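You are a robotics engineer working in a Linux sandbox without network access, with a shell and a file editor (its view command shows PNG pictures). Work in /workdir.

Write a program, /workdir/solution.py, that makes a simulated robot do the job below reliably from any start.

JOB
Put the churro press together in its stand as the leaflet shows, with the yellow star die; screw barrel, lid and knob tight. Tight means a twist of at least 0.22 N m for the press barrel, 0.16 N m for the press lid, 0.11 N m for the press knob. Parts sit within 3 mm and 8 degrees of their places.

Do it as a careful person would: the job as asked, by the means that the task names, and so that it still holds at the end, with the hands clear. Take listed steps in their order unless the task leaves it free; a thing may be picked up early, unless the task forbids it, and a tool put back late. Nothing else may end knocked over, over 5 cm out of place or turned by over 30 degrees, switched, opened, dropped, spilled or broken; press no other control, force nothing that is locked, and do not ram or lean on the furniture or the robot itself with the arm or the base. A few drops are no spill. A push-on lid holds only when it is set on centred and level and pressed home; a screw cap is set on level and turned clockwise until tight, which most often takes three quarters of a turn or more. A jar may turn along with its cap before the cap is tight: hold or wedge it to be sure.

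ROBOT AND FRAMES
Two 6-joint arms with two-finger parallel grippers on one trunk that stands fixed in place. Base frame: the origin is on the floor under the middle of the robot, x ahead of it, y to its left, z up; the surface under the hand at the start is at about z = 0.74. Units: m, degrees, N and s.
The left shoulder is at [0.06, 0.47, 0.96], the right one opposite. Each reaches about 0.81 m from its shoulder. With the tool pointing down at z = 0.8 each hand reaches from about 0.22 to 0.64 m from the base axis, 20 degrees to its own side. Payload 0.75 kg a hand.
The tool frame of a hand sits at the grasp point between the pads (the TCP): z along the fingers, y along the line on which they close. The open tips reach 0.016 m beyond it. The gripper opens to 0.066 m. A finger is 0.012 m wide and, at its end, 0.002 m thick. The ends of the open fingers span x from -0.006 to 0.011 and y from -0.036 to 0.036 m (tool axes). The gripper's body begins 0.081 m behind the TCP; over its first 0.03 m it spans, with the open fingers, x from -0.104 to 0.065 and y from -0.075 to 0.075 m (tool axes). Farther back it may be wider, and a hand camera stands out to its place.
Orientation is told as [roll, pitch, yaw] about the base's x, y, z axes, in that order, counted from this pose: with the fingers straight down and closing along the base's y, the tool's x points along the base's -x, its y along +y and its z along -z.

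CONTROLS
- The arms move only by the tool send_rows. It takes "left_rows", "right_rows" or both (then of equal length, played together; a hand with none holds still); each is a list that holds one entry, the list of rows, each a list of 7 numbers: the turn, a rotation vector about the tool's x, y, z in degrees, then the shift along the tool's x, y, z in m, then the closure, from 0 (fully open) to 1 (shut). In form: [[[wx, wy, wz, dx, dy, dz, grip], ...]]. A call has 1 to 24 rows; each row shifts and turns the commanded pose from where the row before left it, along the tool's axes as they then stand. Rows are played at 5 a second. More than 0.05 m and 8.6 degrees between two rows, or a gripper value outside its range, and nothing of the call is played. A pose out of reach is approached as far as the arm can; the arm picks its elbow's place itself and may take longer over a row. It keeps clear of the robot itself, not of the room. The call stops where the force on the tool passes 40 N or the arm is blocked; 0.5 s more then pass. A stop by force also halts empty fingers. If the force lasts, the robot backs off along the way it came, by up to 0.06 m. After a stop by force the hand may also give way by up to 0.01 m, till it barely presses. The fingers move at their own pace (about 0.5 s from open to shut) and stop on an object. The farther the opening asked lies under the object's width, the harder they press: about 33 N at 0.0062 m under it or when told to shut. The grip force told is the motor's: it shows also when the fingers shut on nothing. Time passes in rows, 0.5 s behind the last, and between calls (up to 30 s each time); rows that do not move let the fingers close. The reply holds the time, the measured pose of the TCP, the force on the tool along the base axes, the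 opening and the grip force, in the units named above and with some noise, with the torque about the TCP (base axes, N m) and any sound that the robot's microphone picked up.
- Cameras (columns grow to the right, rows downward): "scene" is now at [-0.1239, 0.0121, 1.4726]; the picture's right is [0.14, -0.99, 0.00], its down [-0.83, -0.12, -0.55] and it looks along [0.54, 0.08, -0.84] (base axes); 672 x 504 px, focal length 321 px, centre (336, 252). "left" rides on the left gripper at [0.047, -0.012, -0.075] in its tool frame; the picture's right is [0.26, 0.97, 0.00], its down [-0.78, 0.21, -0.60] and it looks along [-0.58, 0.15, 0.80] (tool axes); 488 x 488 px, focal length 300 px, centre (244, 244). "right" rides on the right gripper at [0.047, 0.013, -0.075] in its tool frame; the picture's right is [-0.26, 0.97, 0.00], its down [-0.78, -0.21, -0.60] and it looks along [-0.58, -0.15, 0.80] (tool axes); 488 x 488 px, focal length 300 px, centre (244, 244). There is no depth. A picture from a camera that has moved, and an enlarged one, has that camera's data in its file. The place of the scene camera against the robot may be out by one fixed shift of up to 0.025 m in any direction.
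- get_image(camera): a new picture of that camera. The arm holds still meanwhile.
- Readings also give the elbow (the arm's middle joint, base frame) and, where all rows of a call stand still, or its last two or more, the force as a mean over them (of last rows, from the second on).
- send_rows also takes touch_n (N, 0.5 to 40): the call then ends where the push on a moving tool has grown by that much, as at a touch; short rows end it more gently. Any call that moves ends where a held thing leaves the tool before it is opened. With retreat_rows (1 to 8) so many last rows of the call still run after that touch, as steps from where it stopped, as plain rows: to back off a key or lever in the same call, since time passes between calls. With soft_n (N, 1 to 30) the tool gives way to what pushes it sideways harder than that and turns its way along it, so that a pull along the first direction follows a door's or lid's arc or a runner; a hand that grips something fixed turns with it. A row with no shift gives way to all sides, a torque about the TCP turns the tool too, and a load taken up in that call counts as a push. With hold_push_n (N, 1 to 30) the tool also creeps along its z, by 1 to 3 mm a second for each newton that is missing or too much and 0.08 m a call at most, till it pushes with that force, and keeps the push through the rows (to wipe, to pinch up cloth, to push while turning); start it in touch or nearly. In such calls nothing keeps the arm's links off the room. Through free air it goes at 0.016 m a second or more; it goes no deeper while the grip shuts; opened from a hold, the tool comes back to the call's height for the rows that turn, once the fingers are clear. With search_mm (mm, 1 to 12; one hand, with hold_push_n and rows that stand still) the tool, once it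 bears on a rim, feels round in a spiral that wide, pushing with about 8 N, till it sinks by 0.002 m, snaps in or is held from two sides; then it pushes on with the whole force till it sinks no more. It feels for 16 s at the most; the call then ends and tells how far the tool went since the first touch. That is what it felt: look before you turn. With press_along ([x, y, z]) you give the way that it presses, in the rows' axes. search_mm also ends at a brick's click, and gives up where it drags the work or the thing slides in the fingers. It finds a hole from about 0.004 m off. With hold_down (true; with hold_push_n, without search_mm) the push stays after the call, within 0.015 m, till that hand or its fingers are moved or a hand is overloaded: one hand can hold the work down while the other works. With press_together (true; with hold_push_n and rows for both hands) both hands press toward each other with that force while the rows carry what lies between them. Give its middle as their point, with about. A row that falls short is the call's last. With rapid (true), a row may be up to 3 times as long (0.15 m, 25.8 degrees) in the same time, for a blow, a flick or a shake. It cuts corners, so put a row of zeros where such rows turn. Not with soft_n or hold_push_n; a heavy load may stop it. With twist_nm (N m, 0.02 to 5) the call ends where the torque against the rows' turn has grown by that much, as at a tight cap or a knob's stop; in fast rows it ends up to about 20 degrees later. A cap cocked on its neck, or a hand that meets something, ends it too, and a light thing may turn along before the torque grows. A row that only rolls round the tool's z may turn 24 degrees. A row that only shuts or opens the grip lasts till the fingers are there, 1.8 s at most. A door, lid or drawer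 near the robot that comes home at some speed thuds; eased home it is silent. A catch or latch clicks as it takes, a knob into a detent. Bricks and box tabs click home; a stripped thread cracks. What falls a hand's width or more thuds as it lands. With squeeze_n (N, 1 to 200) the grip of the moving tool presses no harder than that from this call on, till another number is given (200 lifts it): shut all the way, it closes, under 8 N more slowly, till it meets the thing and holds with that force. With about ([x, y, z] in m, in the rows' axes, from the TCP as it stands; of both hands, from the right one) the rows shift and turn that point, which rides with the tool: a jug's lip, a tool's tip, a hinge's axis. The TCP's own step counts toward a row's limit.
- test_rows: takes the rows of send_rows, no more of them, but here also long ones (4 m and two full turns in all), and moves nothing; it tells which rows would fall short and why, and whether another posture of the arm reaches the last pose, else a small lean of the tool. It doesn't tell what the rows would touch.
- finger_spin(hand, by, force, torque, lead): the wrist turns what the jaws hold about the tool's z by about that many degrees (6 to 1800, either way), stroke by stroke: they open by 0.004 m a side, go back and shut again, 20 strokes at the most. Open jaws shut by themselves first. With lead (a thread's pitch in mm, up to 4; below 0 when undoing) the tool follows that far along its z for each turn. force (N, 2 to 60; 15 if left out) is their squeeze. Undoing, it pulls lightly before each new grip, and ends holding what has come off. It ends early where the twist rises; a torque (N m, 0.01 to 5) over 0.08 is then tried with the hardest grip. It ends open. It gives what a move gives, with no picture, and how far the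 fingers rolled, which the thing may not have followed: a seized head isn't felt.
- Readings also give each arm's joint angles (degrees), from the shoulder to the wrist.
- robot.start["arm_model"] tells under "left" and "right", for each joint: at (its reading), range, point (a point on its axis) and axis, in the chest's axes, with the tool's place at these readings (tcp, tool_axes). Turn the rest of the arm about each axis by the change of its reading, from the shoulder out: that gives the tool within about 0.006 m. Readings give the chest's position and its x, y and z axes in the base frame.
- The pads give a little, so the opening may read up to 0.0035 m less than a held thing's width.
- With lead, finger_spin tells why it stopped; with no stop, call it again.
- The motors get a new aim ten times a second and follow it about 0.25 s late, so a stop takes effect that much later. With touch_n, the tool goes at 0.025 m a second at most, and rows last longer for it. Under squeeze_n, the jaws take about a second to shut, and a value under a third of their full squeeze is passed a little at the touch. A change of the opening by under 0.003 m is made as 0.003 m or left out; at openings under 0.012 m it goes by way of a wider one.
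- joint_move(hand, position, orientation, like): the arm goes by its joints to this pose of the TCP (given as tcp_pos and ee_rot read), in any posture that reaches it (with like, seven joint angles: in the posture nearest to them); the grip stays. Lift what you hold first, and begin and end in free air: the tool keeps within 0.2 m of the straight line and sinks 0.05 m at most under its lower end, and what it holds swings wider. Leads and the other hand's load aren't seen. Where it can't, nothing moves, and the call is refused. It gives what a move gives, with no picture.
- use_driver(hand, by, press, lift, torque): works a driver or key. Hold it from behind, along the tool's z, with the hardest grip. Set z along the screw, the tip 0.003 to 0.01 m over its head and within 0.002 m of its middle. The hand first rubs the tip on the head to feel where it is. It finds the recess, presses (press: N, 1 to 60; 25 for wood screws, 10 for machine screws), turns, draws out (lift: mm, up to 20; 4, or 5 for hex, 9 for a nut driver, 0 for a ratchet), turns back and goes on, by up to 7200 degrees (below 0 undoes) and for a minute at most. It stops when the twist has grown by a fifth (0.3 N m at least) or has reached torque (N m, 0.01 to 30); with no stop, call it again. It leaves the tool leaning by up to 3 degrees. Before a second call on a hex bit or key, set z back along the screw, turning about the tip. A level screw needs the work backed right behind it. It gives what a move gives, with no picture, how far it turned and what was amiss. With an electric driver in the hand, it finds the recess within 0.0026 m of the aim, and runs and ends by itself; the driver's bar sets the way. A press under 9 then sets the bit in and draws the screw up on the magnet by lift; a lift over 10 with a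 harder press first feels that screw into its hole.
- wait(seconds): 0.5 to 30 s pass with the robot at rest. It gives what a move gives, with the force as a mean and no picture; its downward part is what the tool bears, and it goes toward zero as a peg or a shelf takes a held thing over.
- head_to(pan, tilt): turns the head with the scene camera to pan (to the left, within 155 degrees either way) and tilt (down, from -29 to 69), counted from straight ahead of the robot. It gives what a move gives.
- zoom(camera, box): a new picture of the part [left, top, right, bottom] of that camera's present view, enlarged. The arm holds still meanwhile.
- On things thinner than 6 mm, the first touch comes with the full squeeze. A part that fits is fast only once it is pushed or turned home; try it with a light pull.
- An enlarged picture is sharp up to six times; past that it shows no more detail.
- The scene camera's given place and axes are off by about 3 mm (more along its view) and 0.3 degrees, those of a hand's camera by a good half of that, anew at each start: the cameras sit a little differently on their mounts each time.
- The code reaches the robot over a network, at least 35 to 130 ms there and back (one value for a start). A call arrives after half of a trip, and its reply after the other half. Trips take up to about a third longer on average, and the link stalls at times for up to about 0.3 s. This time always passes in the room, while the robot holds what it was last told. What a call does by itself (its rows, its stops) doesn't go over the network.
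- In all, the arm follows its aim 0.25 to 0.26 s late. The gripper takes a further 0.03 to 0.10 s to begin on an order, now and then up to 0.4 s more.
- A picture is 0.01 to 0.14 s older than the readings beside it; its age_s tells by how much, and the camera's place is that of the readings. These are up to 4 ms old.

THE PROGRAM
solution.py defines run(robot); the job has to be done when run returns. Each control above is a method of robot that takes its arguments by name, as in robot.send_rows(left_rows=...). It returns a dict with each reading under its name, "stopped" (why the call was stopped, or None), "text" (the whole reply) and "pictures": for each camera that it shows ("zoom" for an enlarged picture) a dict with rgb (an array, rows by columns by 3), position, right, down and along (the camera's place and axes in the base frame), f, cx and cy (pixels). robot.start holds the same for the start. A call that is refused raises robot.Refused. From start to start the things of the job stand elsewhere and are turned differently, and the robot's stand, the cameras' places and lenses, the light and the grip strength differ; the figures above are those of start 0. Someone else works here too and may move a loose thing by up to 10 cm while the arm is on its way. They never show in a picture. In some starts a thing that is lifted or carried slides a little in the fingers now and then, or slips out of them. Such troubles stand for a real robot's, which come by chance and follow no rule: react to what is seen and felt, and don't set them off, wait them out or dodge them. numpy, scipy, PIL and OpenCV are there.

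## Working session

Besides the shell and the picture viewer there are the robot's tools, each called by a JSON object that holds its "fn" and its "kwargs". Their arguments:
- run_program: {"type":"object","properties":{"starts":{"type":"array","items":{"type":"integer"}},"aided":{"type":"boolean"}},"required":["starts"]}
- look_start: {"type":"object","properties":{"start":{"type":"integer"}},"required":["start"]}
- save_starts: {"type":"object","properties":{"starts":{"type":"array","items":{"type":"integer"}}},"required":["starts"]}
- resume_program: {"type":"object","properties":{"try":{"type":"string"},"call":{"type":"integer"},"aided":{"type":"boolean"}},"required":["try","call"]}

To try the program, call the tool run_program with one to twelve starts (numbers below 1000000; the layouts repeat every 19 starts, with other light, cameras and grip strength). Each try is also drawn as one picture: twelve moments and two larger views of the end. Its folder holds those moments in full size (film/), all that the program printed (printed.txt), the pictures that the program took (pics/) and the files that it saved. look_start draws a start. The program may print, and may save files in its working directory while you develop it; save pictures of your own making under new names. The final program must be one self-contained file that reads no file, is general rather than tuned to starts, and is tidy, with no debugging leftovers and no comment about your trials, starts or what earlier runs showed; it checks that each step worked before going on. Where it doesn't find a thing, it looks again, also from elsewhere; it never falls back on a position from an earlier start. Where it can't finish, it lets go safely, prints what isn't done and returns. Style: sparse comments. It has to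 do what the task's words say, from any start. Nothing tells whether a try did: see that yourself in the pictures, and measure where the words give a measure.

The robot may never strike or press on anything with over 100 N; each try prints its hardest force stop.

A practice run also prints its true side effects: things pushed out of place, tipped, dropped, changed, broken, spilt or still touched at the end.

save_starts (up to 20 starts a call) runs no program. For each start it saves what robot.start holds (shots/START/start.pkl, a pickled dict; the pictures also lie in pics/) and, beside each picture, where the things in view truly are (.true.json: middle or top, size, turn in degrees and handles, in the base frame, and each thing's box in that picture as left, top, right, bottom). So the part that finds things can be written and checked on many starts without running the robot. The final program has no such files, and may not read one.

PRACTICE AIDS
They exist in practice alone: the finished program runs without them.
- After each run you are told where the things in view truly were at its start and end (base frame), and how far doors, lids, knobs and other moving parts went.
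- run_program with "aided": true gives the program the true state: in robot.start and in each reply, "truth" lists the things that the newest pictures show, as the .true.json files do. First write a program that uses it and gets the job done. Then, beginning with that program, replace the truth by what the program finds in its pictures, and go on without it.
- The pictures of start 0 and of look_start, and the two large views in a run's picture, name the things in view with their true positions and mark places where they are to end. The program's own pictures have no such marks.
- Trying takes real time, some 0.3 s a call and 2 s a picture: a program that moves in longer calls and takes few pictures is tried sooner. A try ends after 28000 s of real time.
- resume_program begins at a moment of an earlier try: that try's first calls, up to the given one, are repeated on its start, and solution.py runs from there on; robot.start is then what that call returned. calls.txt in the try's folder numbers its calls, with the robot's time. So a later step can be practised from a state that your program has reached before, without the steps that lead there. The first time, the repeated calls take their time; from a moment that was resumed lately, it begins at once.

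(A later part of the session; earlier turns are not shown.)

```bash
cd /workdir && cat src/g_eyes.py src/i_plan.py src/j_job.py
```

```text
# ----------------------------------------------------------------- looking

GOOD_FIT = {'stand': 0.6, 'ring': 0.6, 'die': 0.6, 'seal': 0.55, 'barrel': 0.55, 'piston': 0.5, 'lid': 0.55,
            'bar': 0.6, 'knob': 0.55}
HEAVY = ('stand', 'left tray', 'right tray')
PLAY = {'hand': ([3, 0.6, 3], [1, 6, 1]), 'stand': ([1, 1, 2], [1.5, 1.5, 8]), 'flat': ([5, 5, 0.1], [0.05, 0.05, 6]),
        'loose': (4, 6)}


class Eyes:
    def __init__(self, robot, world):
        self.robot, self.world = robot, world
        self.focal = {camera: data['f'] for camera, data in robot.start['pictures'].items()}

    def face_table(self):
        self.robot.head_to(pan=5, tilt=52)
        self.robot.wait(seconds=0.5)
        data = self.robot.get_image(camera='scene')['pictures']['scene']
        R = Rotation.from_matrix(np.stack([data['right'], data['down'], data['along']], 1)).as_matrix()
        self.world.unknown('scene', pose(R, data['position']), covariance(12, 0.35))

    def picture(self, camera, points, margin):
        """A picture enlarged round points of the room; None where they are out of view."""
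        P, frame, f = apply(inv(self.world.pose(camera)), points), FRAME[camera], self.focal[camera]
        P = P[P[:, 2] > 0.02]
        low = ((P[:, :2] - margin) / P[:, 2:] * f + frame / 2).min(0, initial=9e9).clip(0, frame)
        high = ((P[:, :2] + margin) / P[:, 2:] * f + frame / 2).max(0, initial=0).clip(0, frame)
        if (high - low).min() < 5:
            return None
        half = frame / 2 * np.clip(((high - low) / frame).max(), 1 / 6, 1)
        if half[0] > 0.45 * frame[0]:
            return Picture(self.robot.get_image(camera=camera)['pictures'][camera])
        middle = np.clip((low + high) / 2, half, frame - half)
        box = np.r_[middle - half, middle + half].round(2).tolist()
        return Picture(self.robot.zoom(camera=camera, box=box)['pictures']['zoom'])

    def check(self, name, camera, reach=0.006):
        """Looks for a part within reach of where it should be, and learns from what it sees."""
        world, shape, holder = self.world, SHAPES[name], self.world.holder[name]
        (T, cov), hidden = world.expect(camera, name), world.screen(camera, [name])
        edges = shape.outline(inv(T)[:3, 3])[0]
        edges = edges[~hidden(apply(T, edges))]
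        reach += 2 * np.sqrt(np.trace(cov[:3, :3]))
        picture = self.picture(camera, apply(world.pose(name), edges), reach) if len(edges) > 20 else None
        if picture is None:
            note('  hidden', name, camera)
            return False
        mm, degrees = PLAY['hand' if holder in SIDE else holder or ('flat' if name in HEAVY else 'loose')]
        fit = picture.fit(shape, T, hidden, 2 * cov + covariance(0.6, 0.3))
        if fit.score < 0.88 or world.surprise(camera, name, fit) > 20:
            slid = picture.slide(shape, T, hidden, int(min(reach * picture.f / norm(apply(T, edges)).mean(), 200)))
            for share in (0.1, 1):
                other = picture.fit(shape, slid, hidden, 2 * cov + covariance(0.6, 0.3)
                                    + share * covariance(mm, degrees, world.local(name)[:3, :3]))
                fit = other if other.score > fit.score + 0.03 else fit
        note_fit(world, picture, camera, name, T, fit, hidden)
        if fit.score < GOOD_FIT[name]:
            return False
        if world.surprise(camera, name, fit) > 50:
            world.put(name, world.pose(camera) @ fit.T, mm, degrees, holder)
        world.learn(camera, name, fit)
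        return True

    def viewpoints(self, arm, point, count, tilt=40 * DEG, room=0.03):
        """Random postures from which the arm's camera looks at a point."""
        random, mount = arm.random, MOUNT[arm.hand]
        poses = []
        for _ in range(count):
            R = rot(np.r_[random.uniform(-tilt, tilt, 2), 0]) @ rz(random.uniform(-np.pi, np.pi)) @ DOWN
            ahead = unit(np.r_[random.uniform(-0.15, 0.15, 2), 1]) * random.uniform(0.17, 0.27)
            ray = rot([0, 0.3, 0]) @ mount[:3, :3] @ ahead
            poses.append(pose(R, point - R @ (mount[:3, 3] + ray)))
        q = self.world.joints(arm.hand, np.array(poses))
        q = q[leeway(q) > 0.05]
        return q[arm.clearance(q) > room] if len(q) else q

    def calibrate(self, arm, marks):
        """Looks at parts from the postures that tell most about how the arm differs from its readings."""
        world, floor = self.world, covariance(0.25, 0.25)
        views = [(name, q) for name in marks for q in self.viewpoints(arm, world.pose(name)[:3, 3], 150, room=0.045)[:40]]

        def worth(view):
            cov = world.expect(arm.hand, *view)[1][:5, :5]
            return np.linalg.slogdet(np.eye(5) + np.linalg.solve(floor[:5, :5], cov))[1] - 0.4 * abs(view[1] - arm.q).max()

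        seen = 0
        while views and seen < 10:
            name, q = views.pop(int(np.argmax([worth(view) for view in views])))
            arm.travel(q, 0.04)
            seen += self.check(name, arm.hand)


# ---------------------------------------------------------------- planning

PAD = UP * 0.012
SYMMETRY = {'stand': 60, 'ring': 60, 'bar': 180}
Grip = namedtuple('Grip', 'T tilt width force back')
Seat = namedtuple('Seat', 'onto over entry release rest tilt')
Thread = namedtuple('Thread', 'pitch twist')


def grips(name, height, width, tilts, force=60, aside=0, back=45):
    """Tool poses in a part's frame, with the fingertips down to height, leaning about the closing axis."""
    found = []
    for tilt in np.radians(sorted({*tilts, *(-t for t in tilts)})):
        pad = UP * MM * (height + 6.5 * abs(np.sin(tilt)) + 4 * np.cos(tilt))
        T = pose(rz(30 * DEG * (SYMMETRY.get(name) == 60)), pad) @ pose(ry(tilt) @ DOWN, [0, aside * MM, 0]) @ pose(p=-PAD)
        body = hand_balls(0)[hand_balls(0)[:, 3] > 0]
        if name == 'stand' or (SHAPES[name].distance(apply(T, body[:, :3])) > body[:, 3] + 0.004).all():
            found.append(Grip(T, abs(tilt), width * MM, force, back * MM))
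    return found


GRIPS = {
    'stand': [grip for aside in (33, -33) for grip in grips('stand', 41.5, 11, (0, 15, 30, 40, 50), aside=aside)],
    'ring': grips('ring', 13.3, 51, (0, 15, 30), 25),
    'die': grips('die', 13.5, 40.8, (0, 15, 30), 20),
    'seal': grips('seal', 1.2, 2.9, (0, 15, 30), 8, 18.9),
    'barrel': grips('barrel', 117.5, 47.1, (0,)) + grips('barrel', 92, 42.9, (20, 30), back=65)
    + grips('barrel', 60, 42.9, (45, 60, 75, 90, 105, 120, 135), back=75),
    'piston': grips('piston', 136, 10.6, (0, 15, 30, 45, 60), back=80) + grips('piston', 95, 10.6, (45, 60, 75, 90)),
    'lid': grips('lid', 1.8, 55.8, (0, 15, 30, 40)),
    'bar': grips('bar', 2.5, 21.8, (0, 15, 30, 40), 30),
    'knob': grips('knob', 12.5, 29.7, (0, 15, 30, 40)),
}

# Heights of each part's foot above the table, and how far the hand that brings it may lean.
SEATS = {name: Seat(onto, *np.multiply(heights, MM), tilt * DEG) for name, onto, *heights, tilt in [
    ('ring', 'stand', 50.6, 50.6, 39.8, 39.8, 20),
    ('die', 'ring', 63.6, 53.9, 50.4, 33.6, 20),
    ('seal', 'ring', 63.6, 63.6, 62.4, 51.9, 20),
    ('barrel', 'ring', 63.6, 63.6, 63.5, 56, 1),
    ('piston', 'barrel', 186, 186, 52, 52, 80),
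    ('lid', 'piston', 248, 211, 185.5, 178, 1),
    ('bar', 'piston', 248, 248, 222.3, 222.3, 50),
    ('knob', 'piston', 248, 248, 247.5, 238, 1)]}

# The twist to be read at the wrist: what makes it tight, with a margin and the wrist's own friction.
THREADS = {'barrel': Thread(2.5 * MM, 0.5), 'lid': Thread(2.5 * MM, 0.4), 'knob': Thread(2.5 * MM, 0.3)}


def turns(name):
    return np.array([pose(rz(a)) for a in np.radians(np.arange(0, 360, SYMMETRY.get(name, 15)))])


def backed(T, distance):
    return T @ pose(p=[0, 0, -distance])


def strain(q):
    """How awkward postures are."""
    stretch, fold = np.maximum(75 * DEG - q[..., 2], 0) / (25 * DEG), np.maximum(35 * DEG - q[..., 4], 0) / (20 * DEG)
    return np.where(leeway(q) > 0.02, stretch ** 2 + fold ** 2 + 0.2 * q[..., 3] ** 2 + 0.03 * q[..., 5] ** 2, np.inf)


def easiest(arm, options, skip, width, extra=0.0):
    """The cost and the index of the best of several sequences of tool poses."""
    q = arm.world.joints(arm.hand, options)
    cost = strain(q).max(1) + extra + np.where(np.ptp(q, axis=1).max(1) < 1.5, 0, np.inf)
    ok = np.isfinite(cost)
    if ok.any():
        room = arm.clearance(q[ok], skip, min(width + 0.014, OPENING)).min(1)
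        cost[ok] += np.where(room > -MM, (np.maximum(0.008 - room, 0) / 0.004) ** 2 - 10 * room + 0.5, np.inf)
    return cost.min(), cost.argmin()


def take(arm, name, grip, T):
    """The cost of gripping a part that is at T, and the tool's pose in the part's frame."""
    G = turns(name) @ grip.T
    cost, best = easiest(arm, np.stack([backed(T @ G, 0.007), backed(T @ G, grip.back)], 1), [name], grip.width)
    return cost + 0.5 * grip.tilt ** 2, G[best]


def lookout(hand, name, T):
    """Where the tool waits above a seat: far enough aside that a part over the pin does not hide it."""
    aside = T[..., :3, :3] @ [-0.015, 0.035 * SIDE[hand], 0] * [1, 1, 0] * (SEATS[name].onto == 'piston')
    T = T.copy()
    T[..., :3, 3] += aside + UP * (SEATS[name].over + 0.022)
    return T


def fit_in(arm, name, inside, width):
    """The cost of bringing a part that sits in the hand like this to its seat, and its turn in the stand."""
    seat, stand = SEATS[name], arm.world.pose('stand')
    options = turns('any' if name == 'bar' else name)
    T = stand @ options @ inv(inside)
    extra = 2.0 * (abs(options[:, 1, 0]) > 0.01) if name == 'bar' else 0.0
    if name in THREADS:
        extra = 0.5 * abs(arm.world.joints(arm.hand, pose(p=UP * seat.entry) @ T)[:, 5] + 2.5)
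    poses = [lookout(arm.hand, name, T), *(pose(p=UP * z) @ T for z in (seat.over + 0.02, seat.release + 0.008))]
    cost, best = easiest(arm, np.stack(poses, 1), [name, 'piston'], width, extra)
    return cost, options[best]


def plan(arms, name, T, find_spots):
    """Which arm takes a part, with which grip, and where it is set down on the way, if at all."""
    ways = [(arm, grip) for arm in arms for grip in GRIPS[name]]
    first = np.array([take(arm, name, grip, T)[0] for arm, grip in ways])
    last = np.array([fit_in(arm, name, inv(grip.T), grip.width)[0] + 3 * (grip.tilt / SEATS[name].tilt) ** 2
                     if grip.tilt < SEATS[name].tilt else np.inf for arm, grip in ways])
    plans = [((first + last).min(), (first + last).argmin(), None)]
    for spot in find_spots(name) if plans[0][0] > first.min() + last.min() + 5 else []:
        there = np.array([take(arm, name, grip, spot)[0] if min(a - first.min(), b - last.min()) < 4 else np.inf
                          for (arm, grip), a, b in zip(ways, first, last)])
        plans.append(((first + there).min() + (there + last).min() + 4, (first + there).argmin(), spot))
    cost, best, spot = min(plans, key=lambda plan: plan[0])
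    if not np.isfinite(cost):
        raise Trouble(f'no arm can bring the {name}')
    note('PLAN', name, ways[best][0].hand, 'tilt %.0f cost %.1f (direct %.1f, last %.1f)' % (ways[best][1].tilt / DEG, cost, plans[0][0], last.min()), spot is not None and where(spot))
    return *ways[best], spot


# ----------------------------------------------------------------- the job

class Job:
    def __init__(self, robot):
        self.robot, self.world = robot, World()
        self.world.read(robot.start)
        self.arms = {hand: Arm(robot, self.world, hand) for hand in SIDE}
        self.eyes = Eyes(robot, self.world)
        self.turned = dict.fromkeys(THREADS, 0.0)

    def park(self, but=None):
        for arm in self.arms.values():
            if arm is not but:
                arm.park()

    def hover(self, arm, name, grip, G):
        """Waits over a part and looks at it; tells whether it still is where it was."""
        world, before = self.world, self.world.pose(name)
        self.park(but=arm)
        arm.open()
        arm.travel(world.joints(arm.hand, backed(before @ G, grip.back)))
        if not self.eyes.check(name, arm.hand, 0.015):
            del world.holder[name]
            raise Trouble(f'the {name} is not where it was')
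        moved = offset(before, world.pose(name))
        return norm(moved[:3]) < 0.008 and norm(moved[3:]) < 12 * DEG

    def seize(self, arm, name, grip, goal):
        way = goal[:3, 2]
        arm.open(grip.width + 0.014)
        overlap = np.clip(SHAPES[name].height - apply(grip.T, UP * FINGERTIP)[2], 0, 0.006)
        arm.approach(backed(goal, overlap + 0.002), PAD, way, 0.6 * MM)
        left = arm.lower(goal, PAD, way, 2 * MM)
        if left > 0.003:
            raise Trouble(f'the fingers do not get round the {name}')
        arm.close(grip.force)
        note('CLOSED', name, '%.1f' % (arm.opening / MM), arm.reply[arm.hand + '_grip_force'], show(arm.miss(goal, PAD)))
        if not 0.7 * grip.width - MM < arm.opening < grip.width + 0.003:
            raise Trouble(f'the fingers missed the {name}')

    def take_hold(self, arm, name, grip, goal):
        T = self.world.pose(name)
        self.seize(arm, name, grip, goal)
        centring = arm.miss(goal, PAD)[:3] @ arm.tool[:3, 1] * arm.tool[:3, 1]
        give = ([2.5, 1.5, 0.7], [2, 2, 1]) if name == 'seal' else ([0.8, 0.6, 0.6], 0.8)
        self.world.put(name, shifted(T, -centring), *give, arm.hand)

    def still_held(self, arm, name, grip):
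        if arm.opening < 0.7 * grip.width - MM or not self.eyes.check(name, arm.hand):
            raise Trouble(f'the {name} has slipped')
        note('  in hand', name, '%.1f' % (arm.opening / MM), where(pose(DOWN) @ self.world.local(name)), truth(name))

    def pick(self, arm, name, grip):
        world = self.world
        for _ in range(3):
            cost, G = take(arm, name, grip, world.pose(name))
            if not np.isfinite(cost):
                raise Trouble(f'the {name} is out of reach')
            if self.hover(arm, name, grip, G):
                break
        self.take_hold(arm, name, grip, world.pose(name) @ G)
        arm.glide(shifted(arm.tool, UP * 0.04))
        self.still_held(arm, name, grip)

    def let_go(self, arm, back):
        arm.relax()
        arm.open(arm.opening + 0.016)
        arm.glide(backed(arm.tool, back))

    def set_down(self, arm, name, grip, spot):
        world = self.world
        G = take(arm, name, grip._replace(T=inv(world.local(name))), spot)[1]
        spot = spot @ G @ world.local(name)
        arm.travel(world.joints(arm.hand, shifted(spot, UP * 0.035) @ inv(world.local(name))))
        self.eyes.check(name, 'scene')
        self.still_held(arm, name, grip)
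        goal, foot = spot @ inv(world.local(name)), world.local(name)[:3, 3]
        arm.approach(shifted(goal, UP * 0.005), foot, within=3 * MM)
        arm.lower(shifted(goal, -UP * 0.004), foot, push=2.5 * MM)
        world.put(name, pose(spot[:3, :3], [*world.pose(name)[:2, 3], spot[2, 3]]), [2, 2, 0.5], [0.5, 0.5, 3])
        self.let_go(arm, grip.back)
        note('SET DOWN', name, where(world.pose(name)), truth(name))

    def fetch(self, name):
        """Gets a part into the hand that can fit it."""
        for _ in range(3):
            self.locate(name)
            arm, grip, spot = plan(self.arms.values(), name, self.world.pose(name), self.free_spots)
            self.pick(arm, name, grip)
            if spot is None:
                return arm, grip
            self.set_down(arm, name, grip, spot)
        raise Trouble(f'the {name} does not come within reach')

    def insert(self, arm, name, grip):
        """Lowers a held part onto its seat, or onto the start of its thread."""
        world, eyes, seat = self.world, self.eyes, SEATS[name]
        eyes.check(seat.onto, 'scene')
        for attempt in range(6):
            cost, turn = fit_in(arm, name, world.local(name), grip.width)
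            if not np.isfinite(cost):
                raise Trouble(f'the {name} sits badly in the hand')
            arm.travel(world.joints(arm.hand, lookout(arm.hand, name, world.pose('stand') @ turn @ inv(world.local(name)))))
            if not any([eyes.check('stand', camera) for camera in ('scene', arm.hand)]):
                raise Trouble('the stand is not where it was')
            for camera in ('scene', arm.hand) if seat.onto != 'stand' else ():
                eyes.check(seat.onto, camera)
            eyes.check(name, 'scene')
            self.still_held(arm, name, grip)

            inside, onto = world.local(name), world.pose(seat.onto)
            mouth = apply(onto, UP * (TABLE + seat.entry - onto[2, 3]))[:2]
            mouth += 0.25 * MM * attempt * (attempt > 1) * np.array([np.cos(2.4 * attempt), np.sin(2.4 * attempt)])
            base = pose((world.pose('stand') @ turn)[:3, :3], [*mouth, TABLE]) @ inv(inside)
            left = self.sink(arm, name, base, inside[:3, 3])
            note('SUNK', name, 'left %.1f' % (left / MM), where(inv(world.pose('stand')) @ world.pose(name)))
            if left < 2.5 * MM:
                return
            arm.glide(shifted(base, UP * (seat.over + 0.015)), 0.03)
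        raise Trouble(f'the {name} does not go into its place')

    def sink(self, arm, name, base, foot):
        """Gives how far above its mark the part has come to rest."""
        seat = SEATS[name]
        arm.glide(shifted(base, UP * (seat.over + 0.016)))
        arm.approach(shifted(base, UP * (seat.entry + 0.003)), foot)
        if seat.entry - seat.release > 0.02:
            if arm.lower(shifted(base, UP * (seat.entry - 0.008)), foot) > 0.002:
                return seat.entry - seat.release
            arm.glide(shifted(base, UP * (seat.release + 0.007)), 0.025)
        beyond = 0.0 if seat.release - seat.rest > 0.01 else 0.003
        return arm.lower(shifted(base, UP * (seat.release - beyond)), foot) - beyond

    def leave(self, arm, name, back, height):
        """Lets go of a part that should now stand at a height on the press's axis."""
        world = self.world
        T = levelled(inv(world.pose('stand')) @ world.pose(name))
        T[:3, 3] = [*T[:2, 3] * (0.6 if name in ('bar', 'knob') else 0), height]
        world.put(name, world.pose('stand') @ T, [0.5, 0.5, 1] if height < 0.2 else 1, [0.6, 0.6, 3], 'stand')
        self.let_go(arm, back)

    def thread_left(self, name):
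        """The angle that a thread should still have to go."""
        return (SEATS[name].release - SEATS[name].rest) / THREADS[name].pitch * 2 * np.pi - self.turned[name]

    def stroke(self, arm, name):
        """Screws as far as the wrist goes and lets go; tells whether the thread is tight."""
        pitch, twist = THREADS[name]
        firm = 0
        while firm < 2 and arm.q[5] < HIGHEST[5] - 6 * DEG:
            step = np.clip(self.thread_left(name) - 40 * DEG, 4 * DEG, 60 * DEG) if abs(arm.twist) < 0.2 else 1.5 * DEG
            step = min(0.7 * DEG if firm else step, HIGHEST[5] - 4 * DEG - arm.q[5])
            arm.roll(step, 8 * DEG, pitch * step / (2 * np.pi))
            self.turned[name] += step
            firm = firm + 1 if -arm.twist > twist else 0
            note('  screw', name, '%.0f twist %.2f lag %.2f' % (self.turned[name] / DEG, arm.twist, (arm.aim - arm.q)[5] / DEG), where(inv(self.world.pose('stand')) @ self.world.pose(name)), arm.reply[arm.hand + '_wrist_force'])
        self.leave(arm, name, 0.02, SEATS[name].rest + max(self.thread_left(name), 0) * pitch / (2 * np.pi) * (firm < 2))
        return firm == 2

    def regrip(self, arm, name, roll):
        """Grips a part of the press from straight above, with the wrist at about this roll."""
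        world, grip = self.world, next(grip for grip in GRIPS[name] if not grip.tilt)
        G = turns(name) @ grip.T
        q = world.joints(arm.hand, backed(levelled(world.pose(name)) @ G, 0.02))
        best = abs(q[:, 5] - roll).argmin()
        if abs(q[best] - arm.q)[:5].max() < 0.15 and name != 'bar':
            arm.roll(q[best, 5] - arm.q[5], 20 * DEG)
            self.eyes.check(name, arm.hand)
        else:
            self.hover(arm, name, grip._replace(back=SEATS[name].over - SEATS[name].rest + 0.03), G[best])
        note('REGRIP', name, where(world.local(name)), truth(name))
        self.take_hold(arm, name, grip, world.pose(name) @ G[best])
```

```bash
cd /workdir && cat dev/z_dev.py dev/x7.py dev/x1.py dev/x4.py dev/build.py dev/lib.py dev/ed.py dev/crop.py dev/top.py dev/lay.py
```

```text
# ---- development aids
import os, pickle, json, time, sys, traceback
np.set_printoptions(precision=2, suppress=True, linewidth=200)
cv2.setNumThreads(1)
NAMES={'stand':'press stand','ring':'nozzle ring','die':'star die','seal':'sealing ring','barrel':'press barrel','piston':'press piston','lid':'press lid','bar':'handle bar','knob':'press knob'}
class DEV: n=0; clock=0; truth={}; log=None; shots=0
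def note(*a):
    if DEV.log is None: DEV.log=open('log.txt','a')
    print('%4d %5.0f'%(DEV.n,DEV.clock),*a,file=DEV.log,flush=True)
def show(d): return '['+' '.join('%5.2f'%v for v in np.r_[d[:3]/MM,d[3:]/DEG])+']'
def where(T): return '(%.1f %.1f %.1f lean %.1f yaw %.0f)'%(*(T[:3,3]/MM),lean(T)/DEG,heading(T[:3,0])/DEG)
def extra_text(r):
    return ' | '.join(l for l in r['text'].split('\n') if not l.startswith(('clock','left_','right_','chest','head pan')))
def overlay(picture,name,T,hidden,img=None,col=(0,255,255)):
    if img is None: img=picture.rgb.copy()
    for p in picture.outline(SHAPES[name],T,hidden)[1]: cv2.circle(img,tuple(np.round(p*16).astype(int).tolist()),12,col,-1,cv2.LINE_AA,4)
    return img
def save_img(tag,img):
    os.makedirs('fit',exist_ok=True);cv2.imwrite('fit/%04d_%s.jpg'%(DEV.n,tag),img[...,::-1],[1,88])
def note_fit(world,picture,camera,name,T,fit,hidden):
    C=world.pose(camera);A,B=C@T,C@fit.T
    d=np.r_[B[:3,3]-A[:3,3],rotvec(B[:3,:3]@A[:3,:3].T)]
    note('  see %-6s %-5s score %.2f share %.2f chi %5.1f'%(name,camera,fit.score,fit.share,world.surprise(camera,name,fit)),show(d),where(B))
    save_img(camera+'_'+name,overlay(picture,name,fit.T,hidden))
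class Spy:
    def __init__(s,robot): s._r=robot;s.start=robot.start;s.Refused=robot.Refused;s.see(robot.start)
    def see(s,r):
        DEV.clock=r.get('clock',DEV.clock)
        for t in r.get('truth',[]) or []: DEV.truth[t['name']]=dict(t,n=DEV.n)
    def __getattr__(s,name):
        if name.startswith('_'): raise AttributeError(name)
        def f(**k):
            DEV.n+=1;r=getattr(s._r,name)(**k);s.see(r)
            pickle.dump((DEV.n,name,k,{a:b for a,b in r.items() if a not in('pictures','truth')}),open('calls.pkl','ab'))
            x=extra_text(r) if 'clock' in r else ''
            if 'ound' in x or 'heard' in x: note('SOUND',x)
            return r
        return f
    def __reduce__(s): return (int,())
def truth(name):
    t=DEV.truth.get(NAMES.get(name,name))
    return t and 'TRUE@%d %s y%d t%s'%(t['n'],t['centre'],t['yaw'],t['tilt'])
def true_pose(name):
    t=DEV.truth[NAMES.get(name,name)]
    return pose(rz(t['yaw']*DEG),[*t['centre'][:2],t['centre'][2]-t['size'][2]/2])
def start_number(): return int(os.getcwd().split('start')[-1].split('_')[0])
def truth_world(world):
    for t in json.load(open([f for f in __import__('glob').glob('/workdir/shots/%d/pics/*scene*.true.json'%(start_number()%19))][0]))['things']: DEV.truth.setdefault(t['name'],dict(t,n=0))
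    for n in NAMES:
        if n=='stand': world.put(n,pose(true_pose(n)[:3,:3],[*true_pose(n)[:2,3],TABLE]),[5,5,.1],[.05,.05,2])
        else: world.put(n,true_pose(n),5,8 if n=='die' else 1)
    for n in('nozzle tray','barrel tray'): world.fixtures[n]=(Shape().solid(rectangle(260,200),0,5.5).solid(rectangle(260,200),0,18,rectangle(250,190)),true_pose(n))
    T=true_pose('nozzle tray')
    for y in(-.08,.08): world.fixtures['die%f'%y]=(SHAPES['die'],shifted(T,[-.045,y,.009]))
    world.fixtures['platform']=(Shape().solid(rectangle(600,1400),0,105),pose(p=[-.13,0,TABLE]))
    L=Shape().solid(rectangle(200,900),0,310);L.zone=True
    world.fixtures['leaflet']=(L,pose(ry(.38),[T[0,3]+.16,T[1,3]-.28,TABLE])@pose(p=[.1,0,0]))
    L=Shape().solid(rectangle(280,280),0,85);L.zone=True
    world.fixtures['basket']=(L,pose(p=[T[0,3]+.26,T[1,3]+.245,TABLE]))
def load_calls(d):
    f=open(d+'/calls.pkl','rb');L=[]
    while 1:
        try: L.append(pickle.load(f))
        except EOFError: return L
def note_lag(a): pickle.dump((a.hand,a.q,a.aim,a.slack.copy(),a.lost,a.world.held(a.hand)),open('lag.pkl','ab'))
def fake_module():
    import types
    m=types.ModuleType(__name__);m.__dict__.update(globals());sys.modules[__name__]=m
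def checkpoint(tag,obj):
    fake_module();pickle.dump((DEV.n,DEV.truth,obj),open('cp_%s.pkl'%tag,'wb'));note('CHECKPOINT',tag,DEV.n)
def resume(robot,f):
    fake_module()
    DEV.n,DEV.truth,(world,arms,eyes)=pickle.load(open(f,'rb'));robot=Spy(robot);eyes.robot=robot
    for a in arms.values(): a.robot=robot
    job=Job.__new__(Job);job.robot,job.world,job.arms,job.eyes,job.turned=robot,world,arms,eyes,dict.fromkeys(THREADS,0.)
    return job
def run(robot):
    try:
        job=resume(robot,'/workdir/runs/016_start22/cp_bar.pkl');w=job.world;a=job.arms['right'];e=job.eyes
        w.sights=w.sights[:45];e.check('stand','scene')
        for n in list(SEATS)[:-1]: w.put(n,shifted(w.pose('stand'),UP*SEATS[n].rest),[.5,.5,.3],.6,'stand')
        g=[g for g in GRIPS['knob'] if not g.tilt][0]
        job.pick(a,'knob',g);job.insert(a,'knob',g)
        checkpoint('knob',(w,job.arms,e))
        tr=lambda *N:' '.join('%s %s y%s t%s;'%(n,DEV.truth[NAMES[n]]['centre'],DEV.truth[NAMES[n]]['yaw'],DEV.truth[NAMES[n]]['tilt']) for n in N)
        total=0
        for stroke in range(5):
            while a.q[5]<150*DEG and abs(a.twist)<.3:
                a.roll(10*DEG,8*DEG,2*MM/36);total+=10
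                note('  screw',total,'%.2f'%a.twist,where(w.pose('knob')),a.reply['right_wrist_force'])
                if total%60==0 or total<30: e.picture('scene',apply(w.pose('knob'),SHAPES['knob'].skin()),.05);note('T',total,tr('knob','piston','bar'))
            t=a.twist;job.leave(a,'knob',.02,w.pose('knob')[2,3]-TABLE)
            if abs(t)>.3 or 'thud' in a.reply['text']: break
            job.regrip(a,'knob',-2.65)
        a.park();e.check('knob','scene');note('T',total,tr('knob','piston','bar'))
    except Exception: note(traceback.format_exc());print(traceback.format_exc()[-300:])
GR={'stand':(46,11.5,13.9,33),'ring':(18.5,10.8,51,0),'die':(15.6,13.9,40.8,0),'seal':(2.45,14.75,2.9,18.9),'barrel':(122,0,47.1,0),'piston':(140,0,10.6,0),'lid':(7,9,55.8,0),'bar':(8,6,21.8,0),'knob':(18.5,6,29.7,0)}
def yaws(name): return np.radians(np.arange(0,360,{'ring':60,'stand':60,'bar':180}.get(name,15)))
def grasp(name,psi,tilt=0):
    zg,c,w,off=GR[name]
    return pose(rz(psi+(np.pi/6 if name in('ring','stand') else 0)),UP*(zg+(6.5*abs(np.sin(tilt)) if name=='stand' else 0))*MM)@pose(ry(tilt)@DOWN,[0,off*MM,0])@pose(p=[0,0,-c*MM])
def pick(eyes,arm,name,force=20):
    w=arm.world;op=min(OPENING,GR[name][2]*MM+.018);back=pose(p=[0,0,-.085 if name=='piston' else -.05])
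    for attempt in range(4):
        T=w.pose(name);Gs=np.array([grasp(name,a) for a in yaws(name)]);q=w.joints(arm.hand,T@Gs);qh=w.joints(arm.hand,T@Gs@back)
        c=np.minimum(arm.clearance(q,[name],op),arm.clearance(qh,[name],OPENING)-.01)
        cost=abs(q[:,5])*.3-np.minimum(c,.008)*300+100*(np.minimum(leeway(q),leeway(qh))<0)
        i=cost.argmin();note('PICK',name,'clear %.1f'%(c[i]/MM),'leeway',leeway(q[i]),np.degrees(q[i]),truth(name))
        if cost[i]>50: raise Trouble('reach')
        arm.open();arm.travel(qh[i]);ok=eyes.check(name,arm.hand)
        if not ok: eyes.check(name,'scene',.1);w.put(name,true_pose(name),3,3);continue
        if norm(w.pose(name)[:3,3]-T[:3,3])<.008: break
    goal=w.pose(name)@Gs[i];tip=UP*GR[name][1]*MM
    arm.open(op);arm.approach(goal,tip,.007)
    arm.lower(goal,tip,.001,.002);arm.close(force)
    note('closed',name,arm.opening/MM,arm.reply[arm.hand+'_grip_force'],show(arm.miss(goal,tip)))
    w.put(name,inv(arm.tool)@w.pose(name),1,2,arm.hand)
    arm.glide(shifted(goal,UP*.04));eyes.check(name,arm.hand)
    note('lifted',name,arm.opening/MM,'in hand',show(offset(inv(Gs[i]),w.local(name))),truth(name))
def hover(eyes,arm,name,z,q6=0):
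    w=arm.world;S=w.pose('stand')
    Ds=np.array([pose(rz(a),UP*z) for a in yaws(name)]);q=w.joints(arm.hand,shifted(S,UP*.03)@Ds@inv(w.local(name)))
    i=(abs(q[:,5]-q6)+100*(leeway(q)<0)).argmin();note('HOVER',name,np.degrees(q[i]))
    arm.travel(q[i]);eyes.check('stand','scene');eyes.check(name,'scene');eyes.check('stand',arm.hand);eyes.check(name,arm.hand)
    L=w.local(name);R=Ds[i][:3,:3]
    at=lambda z:w.pose('stand')@pose(R,UP*z)@inv(L)
    arm.approach(at(z),L[:3,3],.007)
    return at,L[:3,3]
def release(eyes,arm,name,z,by=.01):
    w=arm.world;T=w.pose(name);arm.relax();arm.open(arm.opening+by)
    T[2,3]=TABLE+z;w.put(name,T,2,3)
    arm.glide(shifted(arm.tool,UP*(.09 if name=='piston' else .04)));arm.open();eyes.check(name,arm.hand)
    note('PLACED',name,show(offset(w.pose('stand'),w.pose(name))),truth(name),truth('stand'))
def setup(robot,hands):
    robot=Spy(robot);world=World();world.read(robot.start);arms={h:Arm(robot,world,h) for h in SIDE};eyes=Eyes(robot,world)
    truth_world(world)
    for a in arms.values(): a.park()
    eyes.face_table()
    for n in NAMES: eyes.check(n,'scene')
    for h in hands:
        eyes.calibrate(arms[h],['stand','ring','die','seal','bar','lid']);arms[h].park()
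        note('CAL',np.degrees(world.zeros(h)),show(world.x.reshape(-1,6)[world.slot[h,'base']]),show(world.x.reshape(-1,6)[world.slot[h]]),time.process_time())
    return robot,world,arms,eyes

def drag(eyes,arm,spot):
    w=arm.world;back=pose(p=[0,0,-.05]);op=.026
    for attempt in range(3):
        S=w.pose('stand');d=np.r_[spot-S[:2,3],0]
        opts=[(a,t,f) for a in yaws('stand') for t in np.radians(np.arange(-50,51,10)) for f in(0,np.pi)]
        Gs=np.array([grasp('stand',a,t)@pose(rz(f)) for a,t,f in opts]);Q=[w.joints(arm.hand,X) for X in(S@Gs,S@Gs@back,shifted(S,d)@Gs)]
        c=np.min([arm.clearance(q,['stand'],op) for q in Q],0)
        cost=np.array([abs(t) for a,t,f in opts])*2-np.minimum(c,.02)*200+100*(np.min([leeway(q) for q in Q],0)<0)-((S@Gs)[:,:3,3]-S[:3,3])@unit(d)*20+.1*abs(Q[0][:,5])
        i=cost.argmin();note('DRAG',cost[i],np.degrees(opts[i]),c[i],np.degrees(Q[0][i]))
        arm.open();arm.travel(Q[1][i])
        if not eyes.check('stand',arm.hand): eyes.check('stand','scene');w.put('stand',true_pose('stand'),3,1);continue
        break
    goal=w.pose('stand')@Gs[i];arm.open(op);arm.glide(shifted(goal,UP*.03));arm.approach(goal,UP*.012,.012);arm.lower(goal,UP*.012,step=.003);arm.close(60)
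    note('closed',arm.opening,arm.reply[arm.hand+'_grip_force'])
    A=frames(arm.aim)[-1];n=int(norm(d)/.01)
    for k in range(1,n+4):
        arm.play([joints(shifted(A,d*(k-j)/n+UP*.006)) for j in(.75,.5,.25,0)])
        note('  drag',k,show(arm.miss(shifted(goal,d*k/n),UP*.012)),arm.reply[arm.hand+'_wrist_force'],arm.opening)
        if (arm.tool[:3,3]-goal[:3,3])@unit(d)>norm(d)-.004: break
    arm.relax();T=levelled(arm.tool@inv(Gs[i]));T[2,3]=TABLE;w.put('stand',T,[5,5,.1],[.05,.05,8]);arm.open(op);arm.glide(shifted(arm.tool,UP*.05));arm.open()
    ok=eyes.check('stand',arm.hand);note('DRAGGED',where(w.pose('stand')),truth('stand'))
    if not ok: w.put('stand',true_pose('stand'),3,1)
def screw(eyes,arm,name,at,p,torque,pitch=2*MM):
    total=0;w=arm.world
    for stroke in range(4):
        while arm.q[5]<150*DEG:
            arm.roll(10*DEG,5*DEG,pitch/36);total+=10
            note('  screw',total,'twist %.2f'%arm.twist,'lag6 %.2f'%((arm.aim-arm.q)[5]/DEG),show(arm.miss(at,p)),arm.reply[arm.hand+'_wrist_force'],arm.opening)
            if abs(arm.twist)>torque: break
            if total%90==0: eyes.check(name,'scene');note(truth(name),truth('stand'),truth('piston'),truth('bar'))
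        eyes.check(name,arm.hand);note(truth(name),truth('stand'))
        if abs(arm.twist)>torque: return
        arm.relax();arm.open(min(OPENING,arm.opening+.012));arm.roll(-280*DEG,20*DEG);arm.close(60)
def mosaic(robot,camera,zoom,left,top,cols,rows):
    w,h=FRAME[camera]/zoom
    T=[[robot.zoom(camera=camera,box=[left+i*w,top+j*h,left+(i+1)*w,top+(j+1)*h])['pictures']['zoom'] for i in range(cols)] for j in range(rows)]
    note([(t['f'],t['cx'],t['cy'],t['rgb'].shape) for r in T for t in r])
    return dict(T[0][0],rgb=np.vstack([np.hstack([t['rgb'] for t in r]) for r in T]))
def screw(eyes,arm,name,torque,pitch=2*MM,fast=0,force=60):
    total=0;w=arm.world;tip=UP*GR[name][1]*MM
    z0=w.pose(name)[2,3]
    for stroke in range(6):
        while arm.q[5]<158*DEG:
            step=min(90,fast-total,160-arm.q[5]/DEG) if total<fast-5 else 2 if abs(arm.twist)>.17 else 5
            arm.roll(step*DEG,10*DEG,pitch*step/360);total+=step
            note('  screw %d'%total,'twist %.2f'%arm.twist,'lag6 %.2f'%((arm.aim-arm.q)[5]/DEG),where(w.pose(name)),arm.reply[arm.hand+'_wrist_force'],arm.opening)
            if abs(arm.twist)>torque: break
            if int(total)%90<5: eyes.check(name,'scene');note(truth(name),truth('barrel'),truth('piston'),truth('bar'))
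        tight=abs(arm.twist)>torque
        for k in range(3): arm.rest(4);note('   rest twist %.2f'%arm.twist)
        eyes.check(name,'scene');note(truth(name),truth('stand'),truth('ring'),truth('piston'))
        T=w.pose(name);arm.relax();arm.open(min(OPENING,arm.opening+.016));w.put(name,T,1.5,1.5)
        if tight: break
        arm.glide(shifted(arm.tool,UP*.02));arm.follow(np.array([arm.q,np.r_[arm.q[:5],-155*DEG]]));eyes.check(name,arm.hand);eyes.check(name,'scene')
        T=w.pose(name);G=grasp(name,0);c=apply(T,UP*GR[name][0]*MM)
        R=levelled(arm.tool@pose(DOWN))[:3,:3]@DOWN;goal=pose(R,c-R@tip);note('regrip',where(T),truth(name))
        arm.approach(goal,tip,.004);arm.lower(goal,tip,.002);arm.close(force);w.put(name,inv(arm.tool)@w.pose(name),1,2,arm.hand);eyes.check(name,arm.hand);note('in hand',w.local(name)[:3,3]/MM)
    arm.glide(shifted(arm.tool,UP*.09));arm.open();eyes.check(name,arm.hand);eyes.check(name,'scene')
    note('SCREWED',name,total,show(offset(w.pose('stand'),w.pose(name))),truth(name),truth('stand'))
def hover2(eyes,arm,name,z,base,h,q6=0):
    w=arm.world;spot=lambda z:np.r_[apply(w.pose(base),UP*h)[:2],TABLE+z]
    Rs=[w.pose('stand')[:3,:3]@rz(a) for a in yaws(name)];q=w.joints(arm.hand,np.array([pose(R,spot(z+.025)) for R in Rs])@inv(w.local(name)))
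    i=(abs(q[:,5]-q6)+100*(leeway(q)<0)).argmin();note('HOVER',name,np.degrees(q[i]))
    eyes.check(base,'scene');arm.travel(q[i]);eyes.check(base,'scene');eyes.check(name,'scene');eyes.check(base,arm.hand);eyes.check(name,arm.hand)
    L=w.local(name)
    at=lambda z:pose(Rs[i],spot(z))@inv(L)
    arm.approach(at(z),L[:3,3],.007)
    return at,L[:3,3]
def run(robot):
    try:
        full=start_number()%19==3
        robot,world,arms,eyes=setup(robot,['left','right'] if full else [])
        out={'scene':mosaic(robot,'scene',4,84,120,3,2)}
        for h in SIDE: out[h]=mosaic(robot,h,2,0,0,2,2)
        checkpoint('mosaic',(world,out))
        if not full: return
        a=arms['right']
        drag(eyes,a,np.array([.27,-.03]));a.park();a=arms['left']
        pick(eyes,a,'ring');at,p=hover(eyes,a,'ring',.0506);note('left',a.lower(at(.037),p,.0146)/MM);release(eyes,a,'ring',.0398)
        pick(eyes,a,'die');at,p=hover(eyes,a,'die',.0636-.0097);note('left',a.lower(at(.0636-.0135+.0005),p,.0045)/MM);release(eyes,a,'die',.033)
        pick(eyes,a,'seal',8);at,p=hover(eyes,a,'seal',.0636);note('left',a.lower(at(.0636-.0012),p,.002)/MM);release(eyes,a,'seal',.0518)
        a.park();a=arms['right']
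        pick(eyes,a,'barrel',60);at,p=hover(eyes,a,'barrel',.0636,-2.6);note('left',a.lower(at(.050),p,.0146)/MM)
        screw(eyes,a,'barrel',.4,2.5*MM,1040)
        checkpoint('barrel',(world,arms,eyes))
        pick(eyes,a,'piston',60);at,p=hover2(eyes,a,'piston',.186,'barrel',.1295);note('left',a.lower(at(.175),p,.012)/MM);a.glide(at(.12),.03);a.glide(at(.07),.03);note('left',a.lower(at(.045),p,.013)/MM);note(where(world.pose('piston')));release(eyes,a,'piston',.052)
        checkpoint('piston',(world,arms,eyes))
        pick(eyes,a,'lid',60);at,p=hover2(eyes,a,'lid',.24,'piston',.19,-2.6);note('left',a.lower(at(.2),p,.037,.002)/MM);note('left',a.lower(at(.165),p,.022,.002)/MM)
        screw(eyes,a,'lid',.33)
        checkpoint('lid',(world,arms,eyes))
        pick(eyes,a,'bar',30);at,p=hover2(eyes,a,'bar',.248,'piston',.195);note('left',a.lower(at(.215),p,.037,.002)/MM);note(where(world.pose('bar')));release(eyes,a,'bar',.223)
        checkpoint('bar',(world,arms,eyes))
        pick(eyes,a,'knob',60);at,p=hover2(eyes,a,'knob',.248,'piston',.195,-2.6);note('left',a.lower(at(.23),p,.022)/MM)
        checkpoint('knob',(world,arms,eyes))
        screw(eyes,a,'knob',.25,1.5*MM)
    except Exception: note(traceback.format_exc());print(traceback.format_exc())
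import sys,glob,re
src=''.join(open(f).read() for f in sorted(glob.glob('/workdir/src/*.py')))
if sys.argv[1]=='final':
    out='\n'.join(l for l in src.split('\n') if not re.match(r'\s*note(_\w+)?\(',l))
    out=out.replace(' as refusal:',':').rstrip('\n')+'\n'
else:
    out="import os\nos.environ['OPENBLAS_NUM_THREADS']='1'\n"+src+open('/workdir/dev/z_dev.py').read()+''.join(open('/workdir/dev/'+f).read() for f in sys.argv[1:])
compile(out,'solution.py','exec')
open('/workdir/solution.py','w').write(out);print(len(out.split('\n')),'lines')
import glob,sys,os
sys.path.insert(0,'/workdir/dev')
from mont import mont
for f in sorted(glob.glob('/workdir/src/*.py'))+['/workdir/dev/z_dev.py']: exec(compile(open(f).read(),f,'exec'))
DEV.log=sys.stdout
def sub(f,*pairs):
    f='/workdir/'+(f if '/' in f else 'src/'+f);s=open(f).read()
    for a,b in zip(pairs[::2],pairs[1::2]):
        assert s.count(a)==1,(f,a,s.count(a));s=s.replace(a,b)
    open(f,'w').write(s)
def cut(f,a,b,new):
    f='/workdir/'+(f if '/' in f else 'src/'+f);s=open(f).read();i=s.index(a);j=s.index(b,i) if b else len(s);open(f,'w').write(s[:i]+new+s[j:])
import sys,cv2,numpy as np,os
cols,S=int(sys.argv[1]),int(sys.argv[2]);L=[]
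for a in sys.argv[3:]:
    f,*z=a.split(':');im=cv2.imread(f);h,w=im.shape[:2];k=int(min(h,w)/2/float(z[0] if z else 1));cx,cy=(int(w*float(z[1])),int(h*float(z[2]))) if len(z)>1 else (w//2,h//2)
    o=cv2.resize(im[max(cy-k,0):cy+k,max(cx-k,0):cx+k],(S,S),interpolation=cv2.INTER_AREA);cv2.putText(o,os.path.basename(f)[:-4],(3,12),0,.4,(255,255,0));L.append(o)
while len(L)%cols: L.append(0*L[0])
cv2.imwrite('/workdir/v/a.png',np.vstack([np.hstack(L[i:i+cols]) for i in range(0,len(L),cols)]))
import cv2,json,numpy as np,sys
def top(f,z=0.74,res=0.003):
    im=cv2.imread(f+'.png');c=json.load(open(f+'.json'))
    if 'position' not in c: print(c)
    X,Y=np.meshgrid(np.arange(0.95,0.1,-res),np.arange(0.85,-0.7,-res),indexing='ij')
    P=np.stack([X,Y,0*X+z],-1)-c['position']
    d=P@np.array(c['along']);u=c['cx']+c['f']*(P@np.array(c['right']))/d;v=c['cy']+c['f']*(P@np.array(c['down']))/d
    o=cv2.remap(im,(u-.5).astype('f'),(v-.5).astype('f'),cv2.INTER_CUBIC)
    for x in (0.2,0.3,0.4,0.5): cv2.line(o,(0,int((0.95-x)/res)),(25,int((0.95-x)/res)),(0,255,0),1)
    for y in np.arange(-0.6,0.81,0.1): cv2.line(o,(int((0.85-y)/res),o.shape[0]-(20 if abs(y)<.01 else 8)),(int((0.85-y)/res),o.shape[0]),(0,255,0),1)
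    return o
if __name__=='__main__':
    L=[]
    for s in map(int,sys.argv[1:]):
        o=top(f'/workdir/shots/{s}/pics/000_scene');cv2.putText(o,str(s),(5,20),0,.7,(0,0,255),2);L.append(o)
    cv2.imwrite('/workdir/v/a.png',np.vstack([np.hstack(L[i:i+3]) for i in range(0,len(L),3)]))
import json,pickle
names=['press stand','nozzle ring','star die','sealing ring','press barrel','press piston','press lid','handle bar','press knob','nozzle tray','barrel tray','churro press leaflet','flat die','round die']
D={}
for s in range(19):
    T={}
    for c in ['left','right','scene']:
        for t in json.load(open(f'shots/{s}/pics/000_{c}.true.json'))['things']: T[t['name']]=t
    D[s]=T
for n in names:
    print(n, set(tuple(D[s][n]['size']) for s in D if n in D[s]))
    print('  '+' | '.join(f"{s}:{D[s][n]['centre'][0]:.3f},{D[s][n]['centre'][1]:.3f},{D[s][n]['centre'][2]:.3f} y{D[s][n]['yaw']:.0f}"+(f" T{D[s][n]['tilt']}" if D[s][n]['tilt'] else '') if n in D[s] else f'{s}:--' for s in D))
print(set(n for s in D for n in D[s])-set(names))
for s in range(19):
    p=pickle.load(open(f'shots/{s}/start.pkl','rb'))
    print(s,p['left_tcp_pos'],p['right_tcp_pos'],p['head pan, tilt'],p['pictures']['scene']['position'],p['pictures']['scene']['f'],p['pictures']['left']['f'],p['chest position'])
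```

{"fn": "resume_program", "kwargs": {"try": "016_start22", "call": 937, "aided": true}}

```text
start 22: the program ran to its end; ended at 1408 s after 297 calls; force stops 0; side effects: none; picture: runs/019_start22/film.png
truly, at the start (base frame, m): press stand middle [0.329, -0.011, 0.765], turned -3.0 degrees; nozzle ring middle [0.452, 0.164, 0.758], turned 47.0 degrees; star die middle [0.343, 0.23, 0.758], turned -90.0 degrees; sealing ring middle [0.433, 0.28, 0.756], turned -90.0 degrees; press piston middle [0.424, -0.428, 0.838], turned -12.0 degrees; handle bar middle [0.338, -0.21, 0.754], turned -90.0 degrees; press barrel middle [0.444, -0.146, 0.811], turned -69.0 degrees; press lid middle [0.292, -0.417, 0.751], turned 98.0 degrees; press knob middle [0.479, -0.425, 0.753], turned -166.0 degrees; flat die middle [0.343, 0.15, 0.758], turned -90.0 degrees; barrel tray middle [0.388, -0.25, 0.749], turned -90.0 degrees; nozzle tray middle [0.388, 0.23, 0.749], turned -90.0 degrees; churro press leaflet middle [0.687, -0.044, 0.873], turned -92.0 degrees; round die middle [0.343, 0.31, 0.758], turned -90.0 degrees
truly, at the end (base frame, m): press stand middle [0.267, -0.039, 0.765], turned -4.0 degrees; nozzle ring middle [0.394, -0.396, 0.775], turned 152.0 degrees; star die middle [0.397, -0.388, 0.775], turned 154.0 degrees; press piston middle [0.35, -0.487, 0.768], turned 154.0 degrees; handle bar middle [0.337, -0.319, 0.754], turned -110.0 degrees; press barrel middle [0.364, -0.458, 0.771], turned -26.0 degrees; press lid middle [0.335, -0.519, 0.767], turned 143.0 degrees; press knob middle [0.304, -0.582, 0.762], turned 155.0 degrees; round die middle [0.343, 0.31, 0.758], turned -90.0 degrees; barrel tray middle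 [0.393, -0.289, 0.749], turned -92.0 degrees; nozzle tray middle [0.388, 0.23, 0.749], turned -90.0 degrees
^^^^^^^^^^^^^^^^^^^^^^^^^^^^^^^
  File "solution.py", line 741, in follow
    self.play(aims + aims[-1:], **options)
    ~~~~~~~~~^^^^^^^^^^^^^^^^^^^^^^^^^^^^^
  File "solution.py", line 695, in play
    raise Trouble(f'the {self.hand} arm was stopped')
<run_path>.Trouble: the right arm was stopped
```

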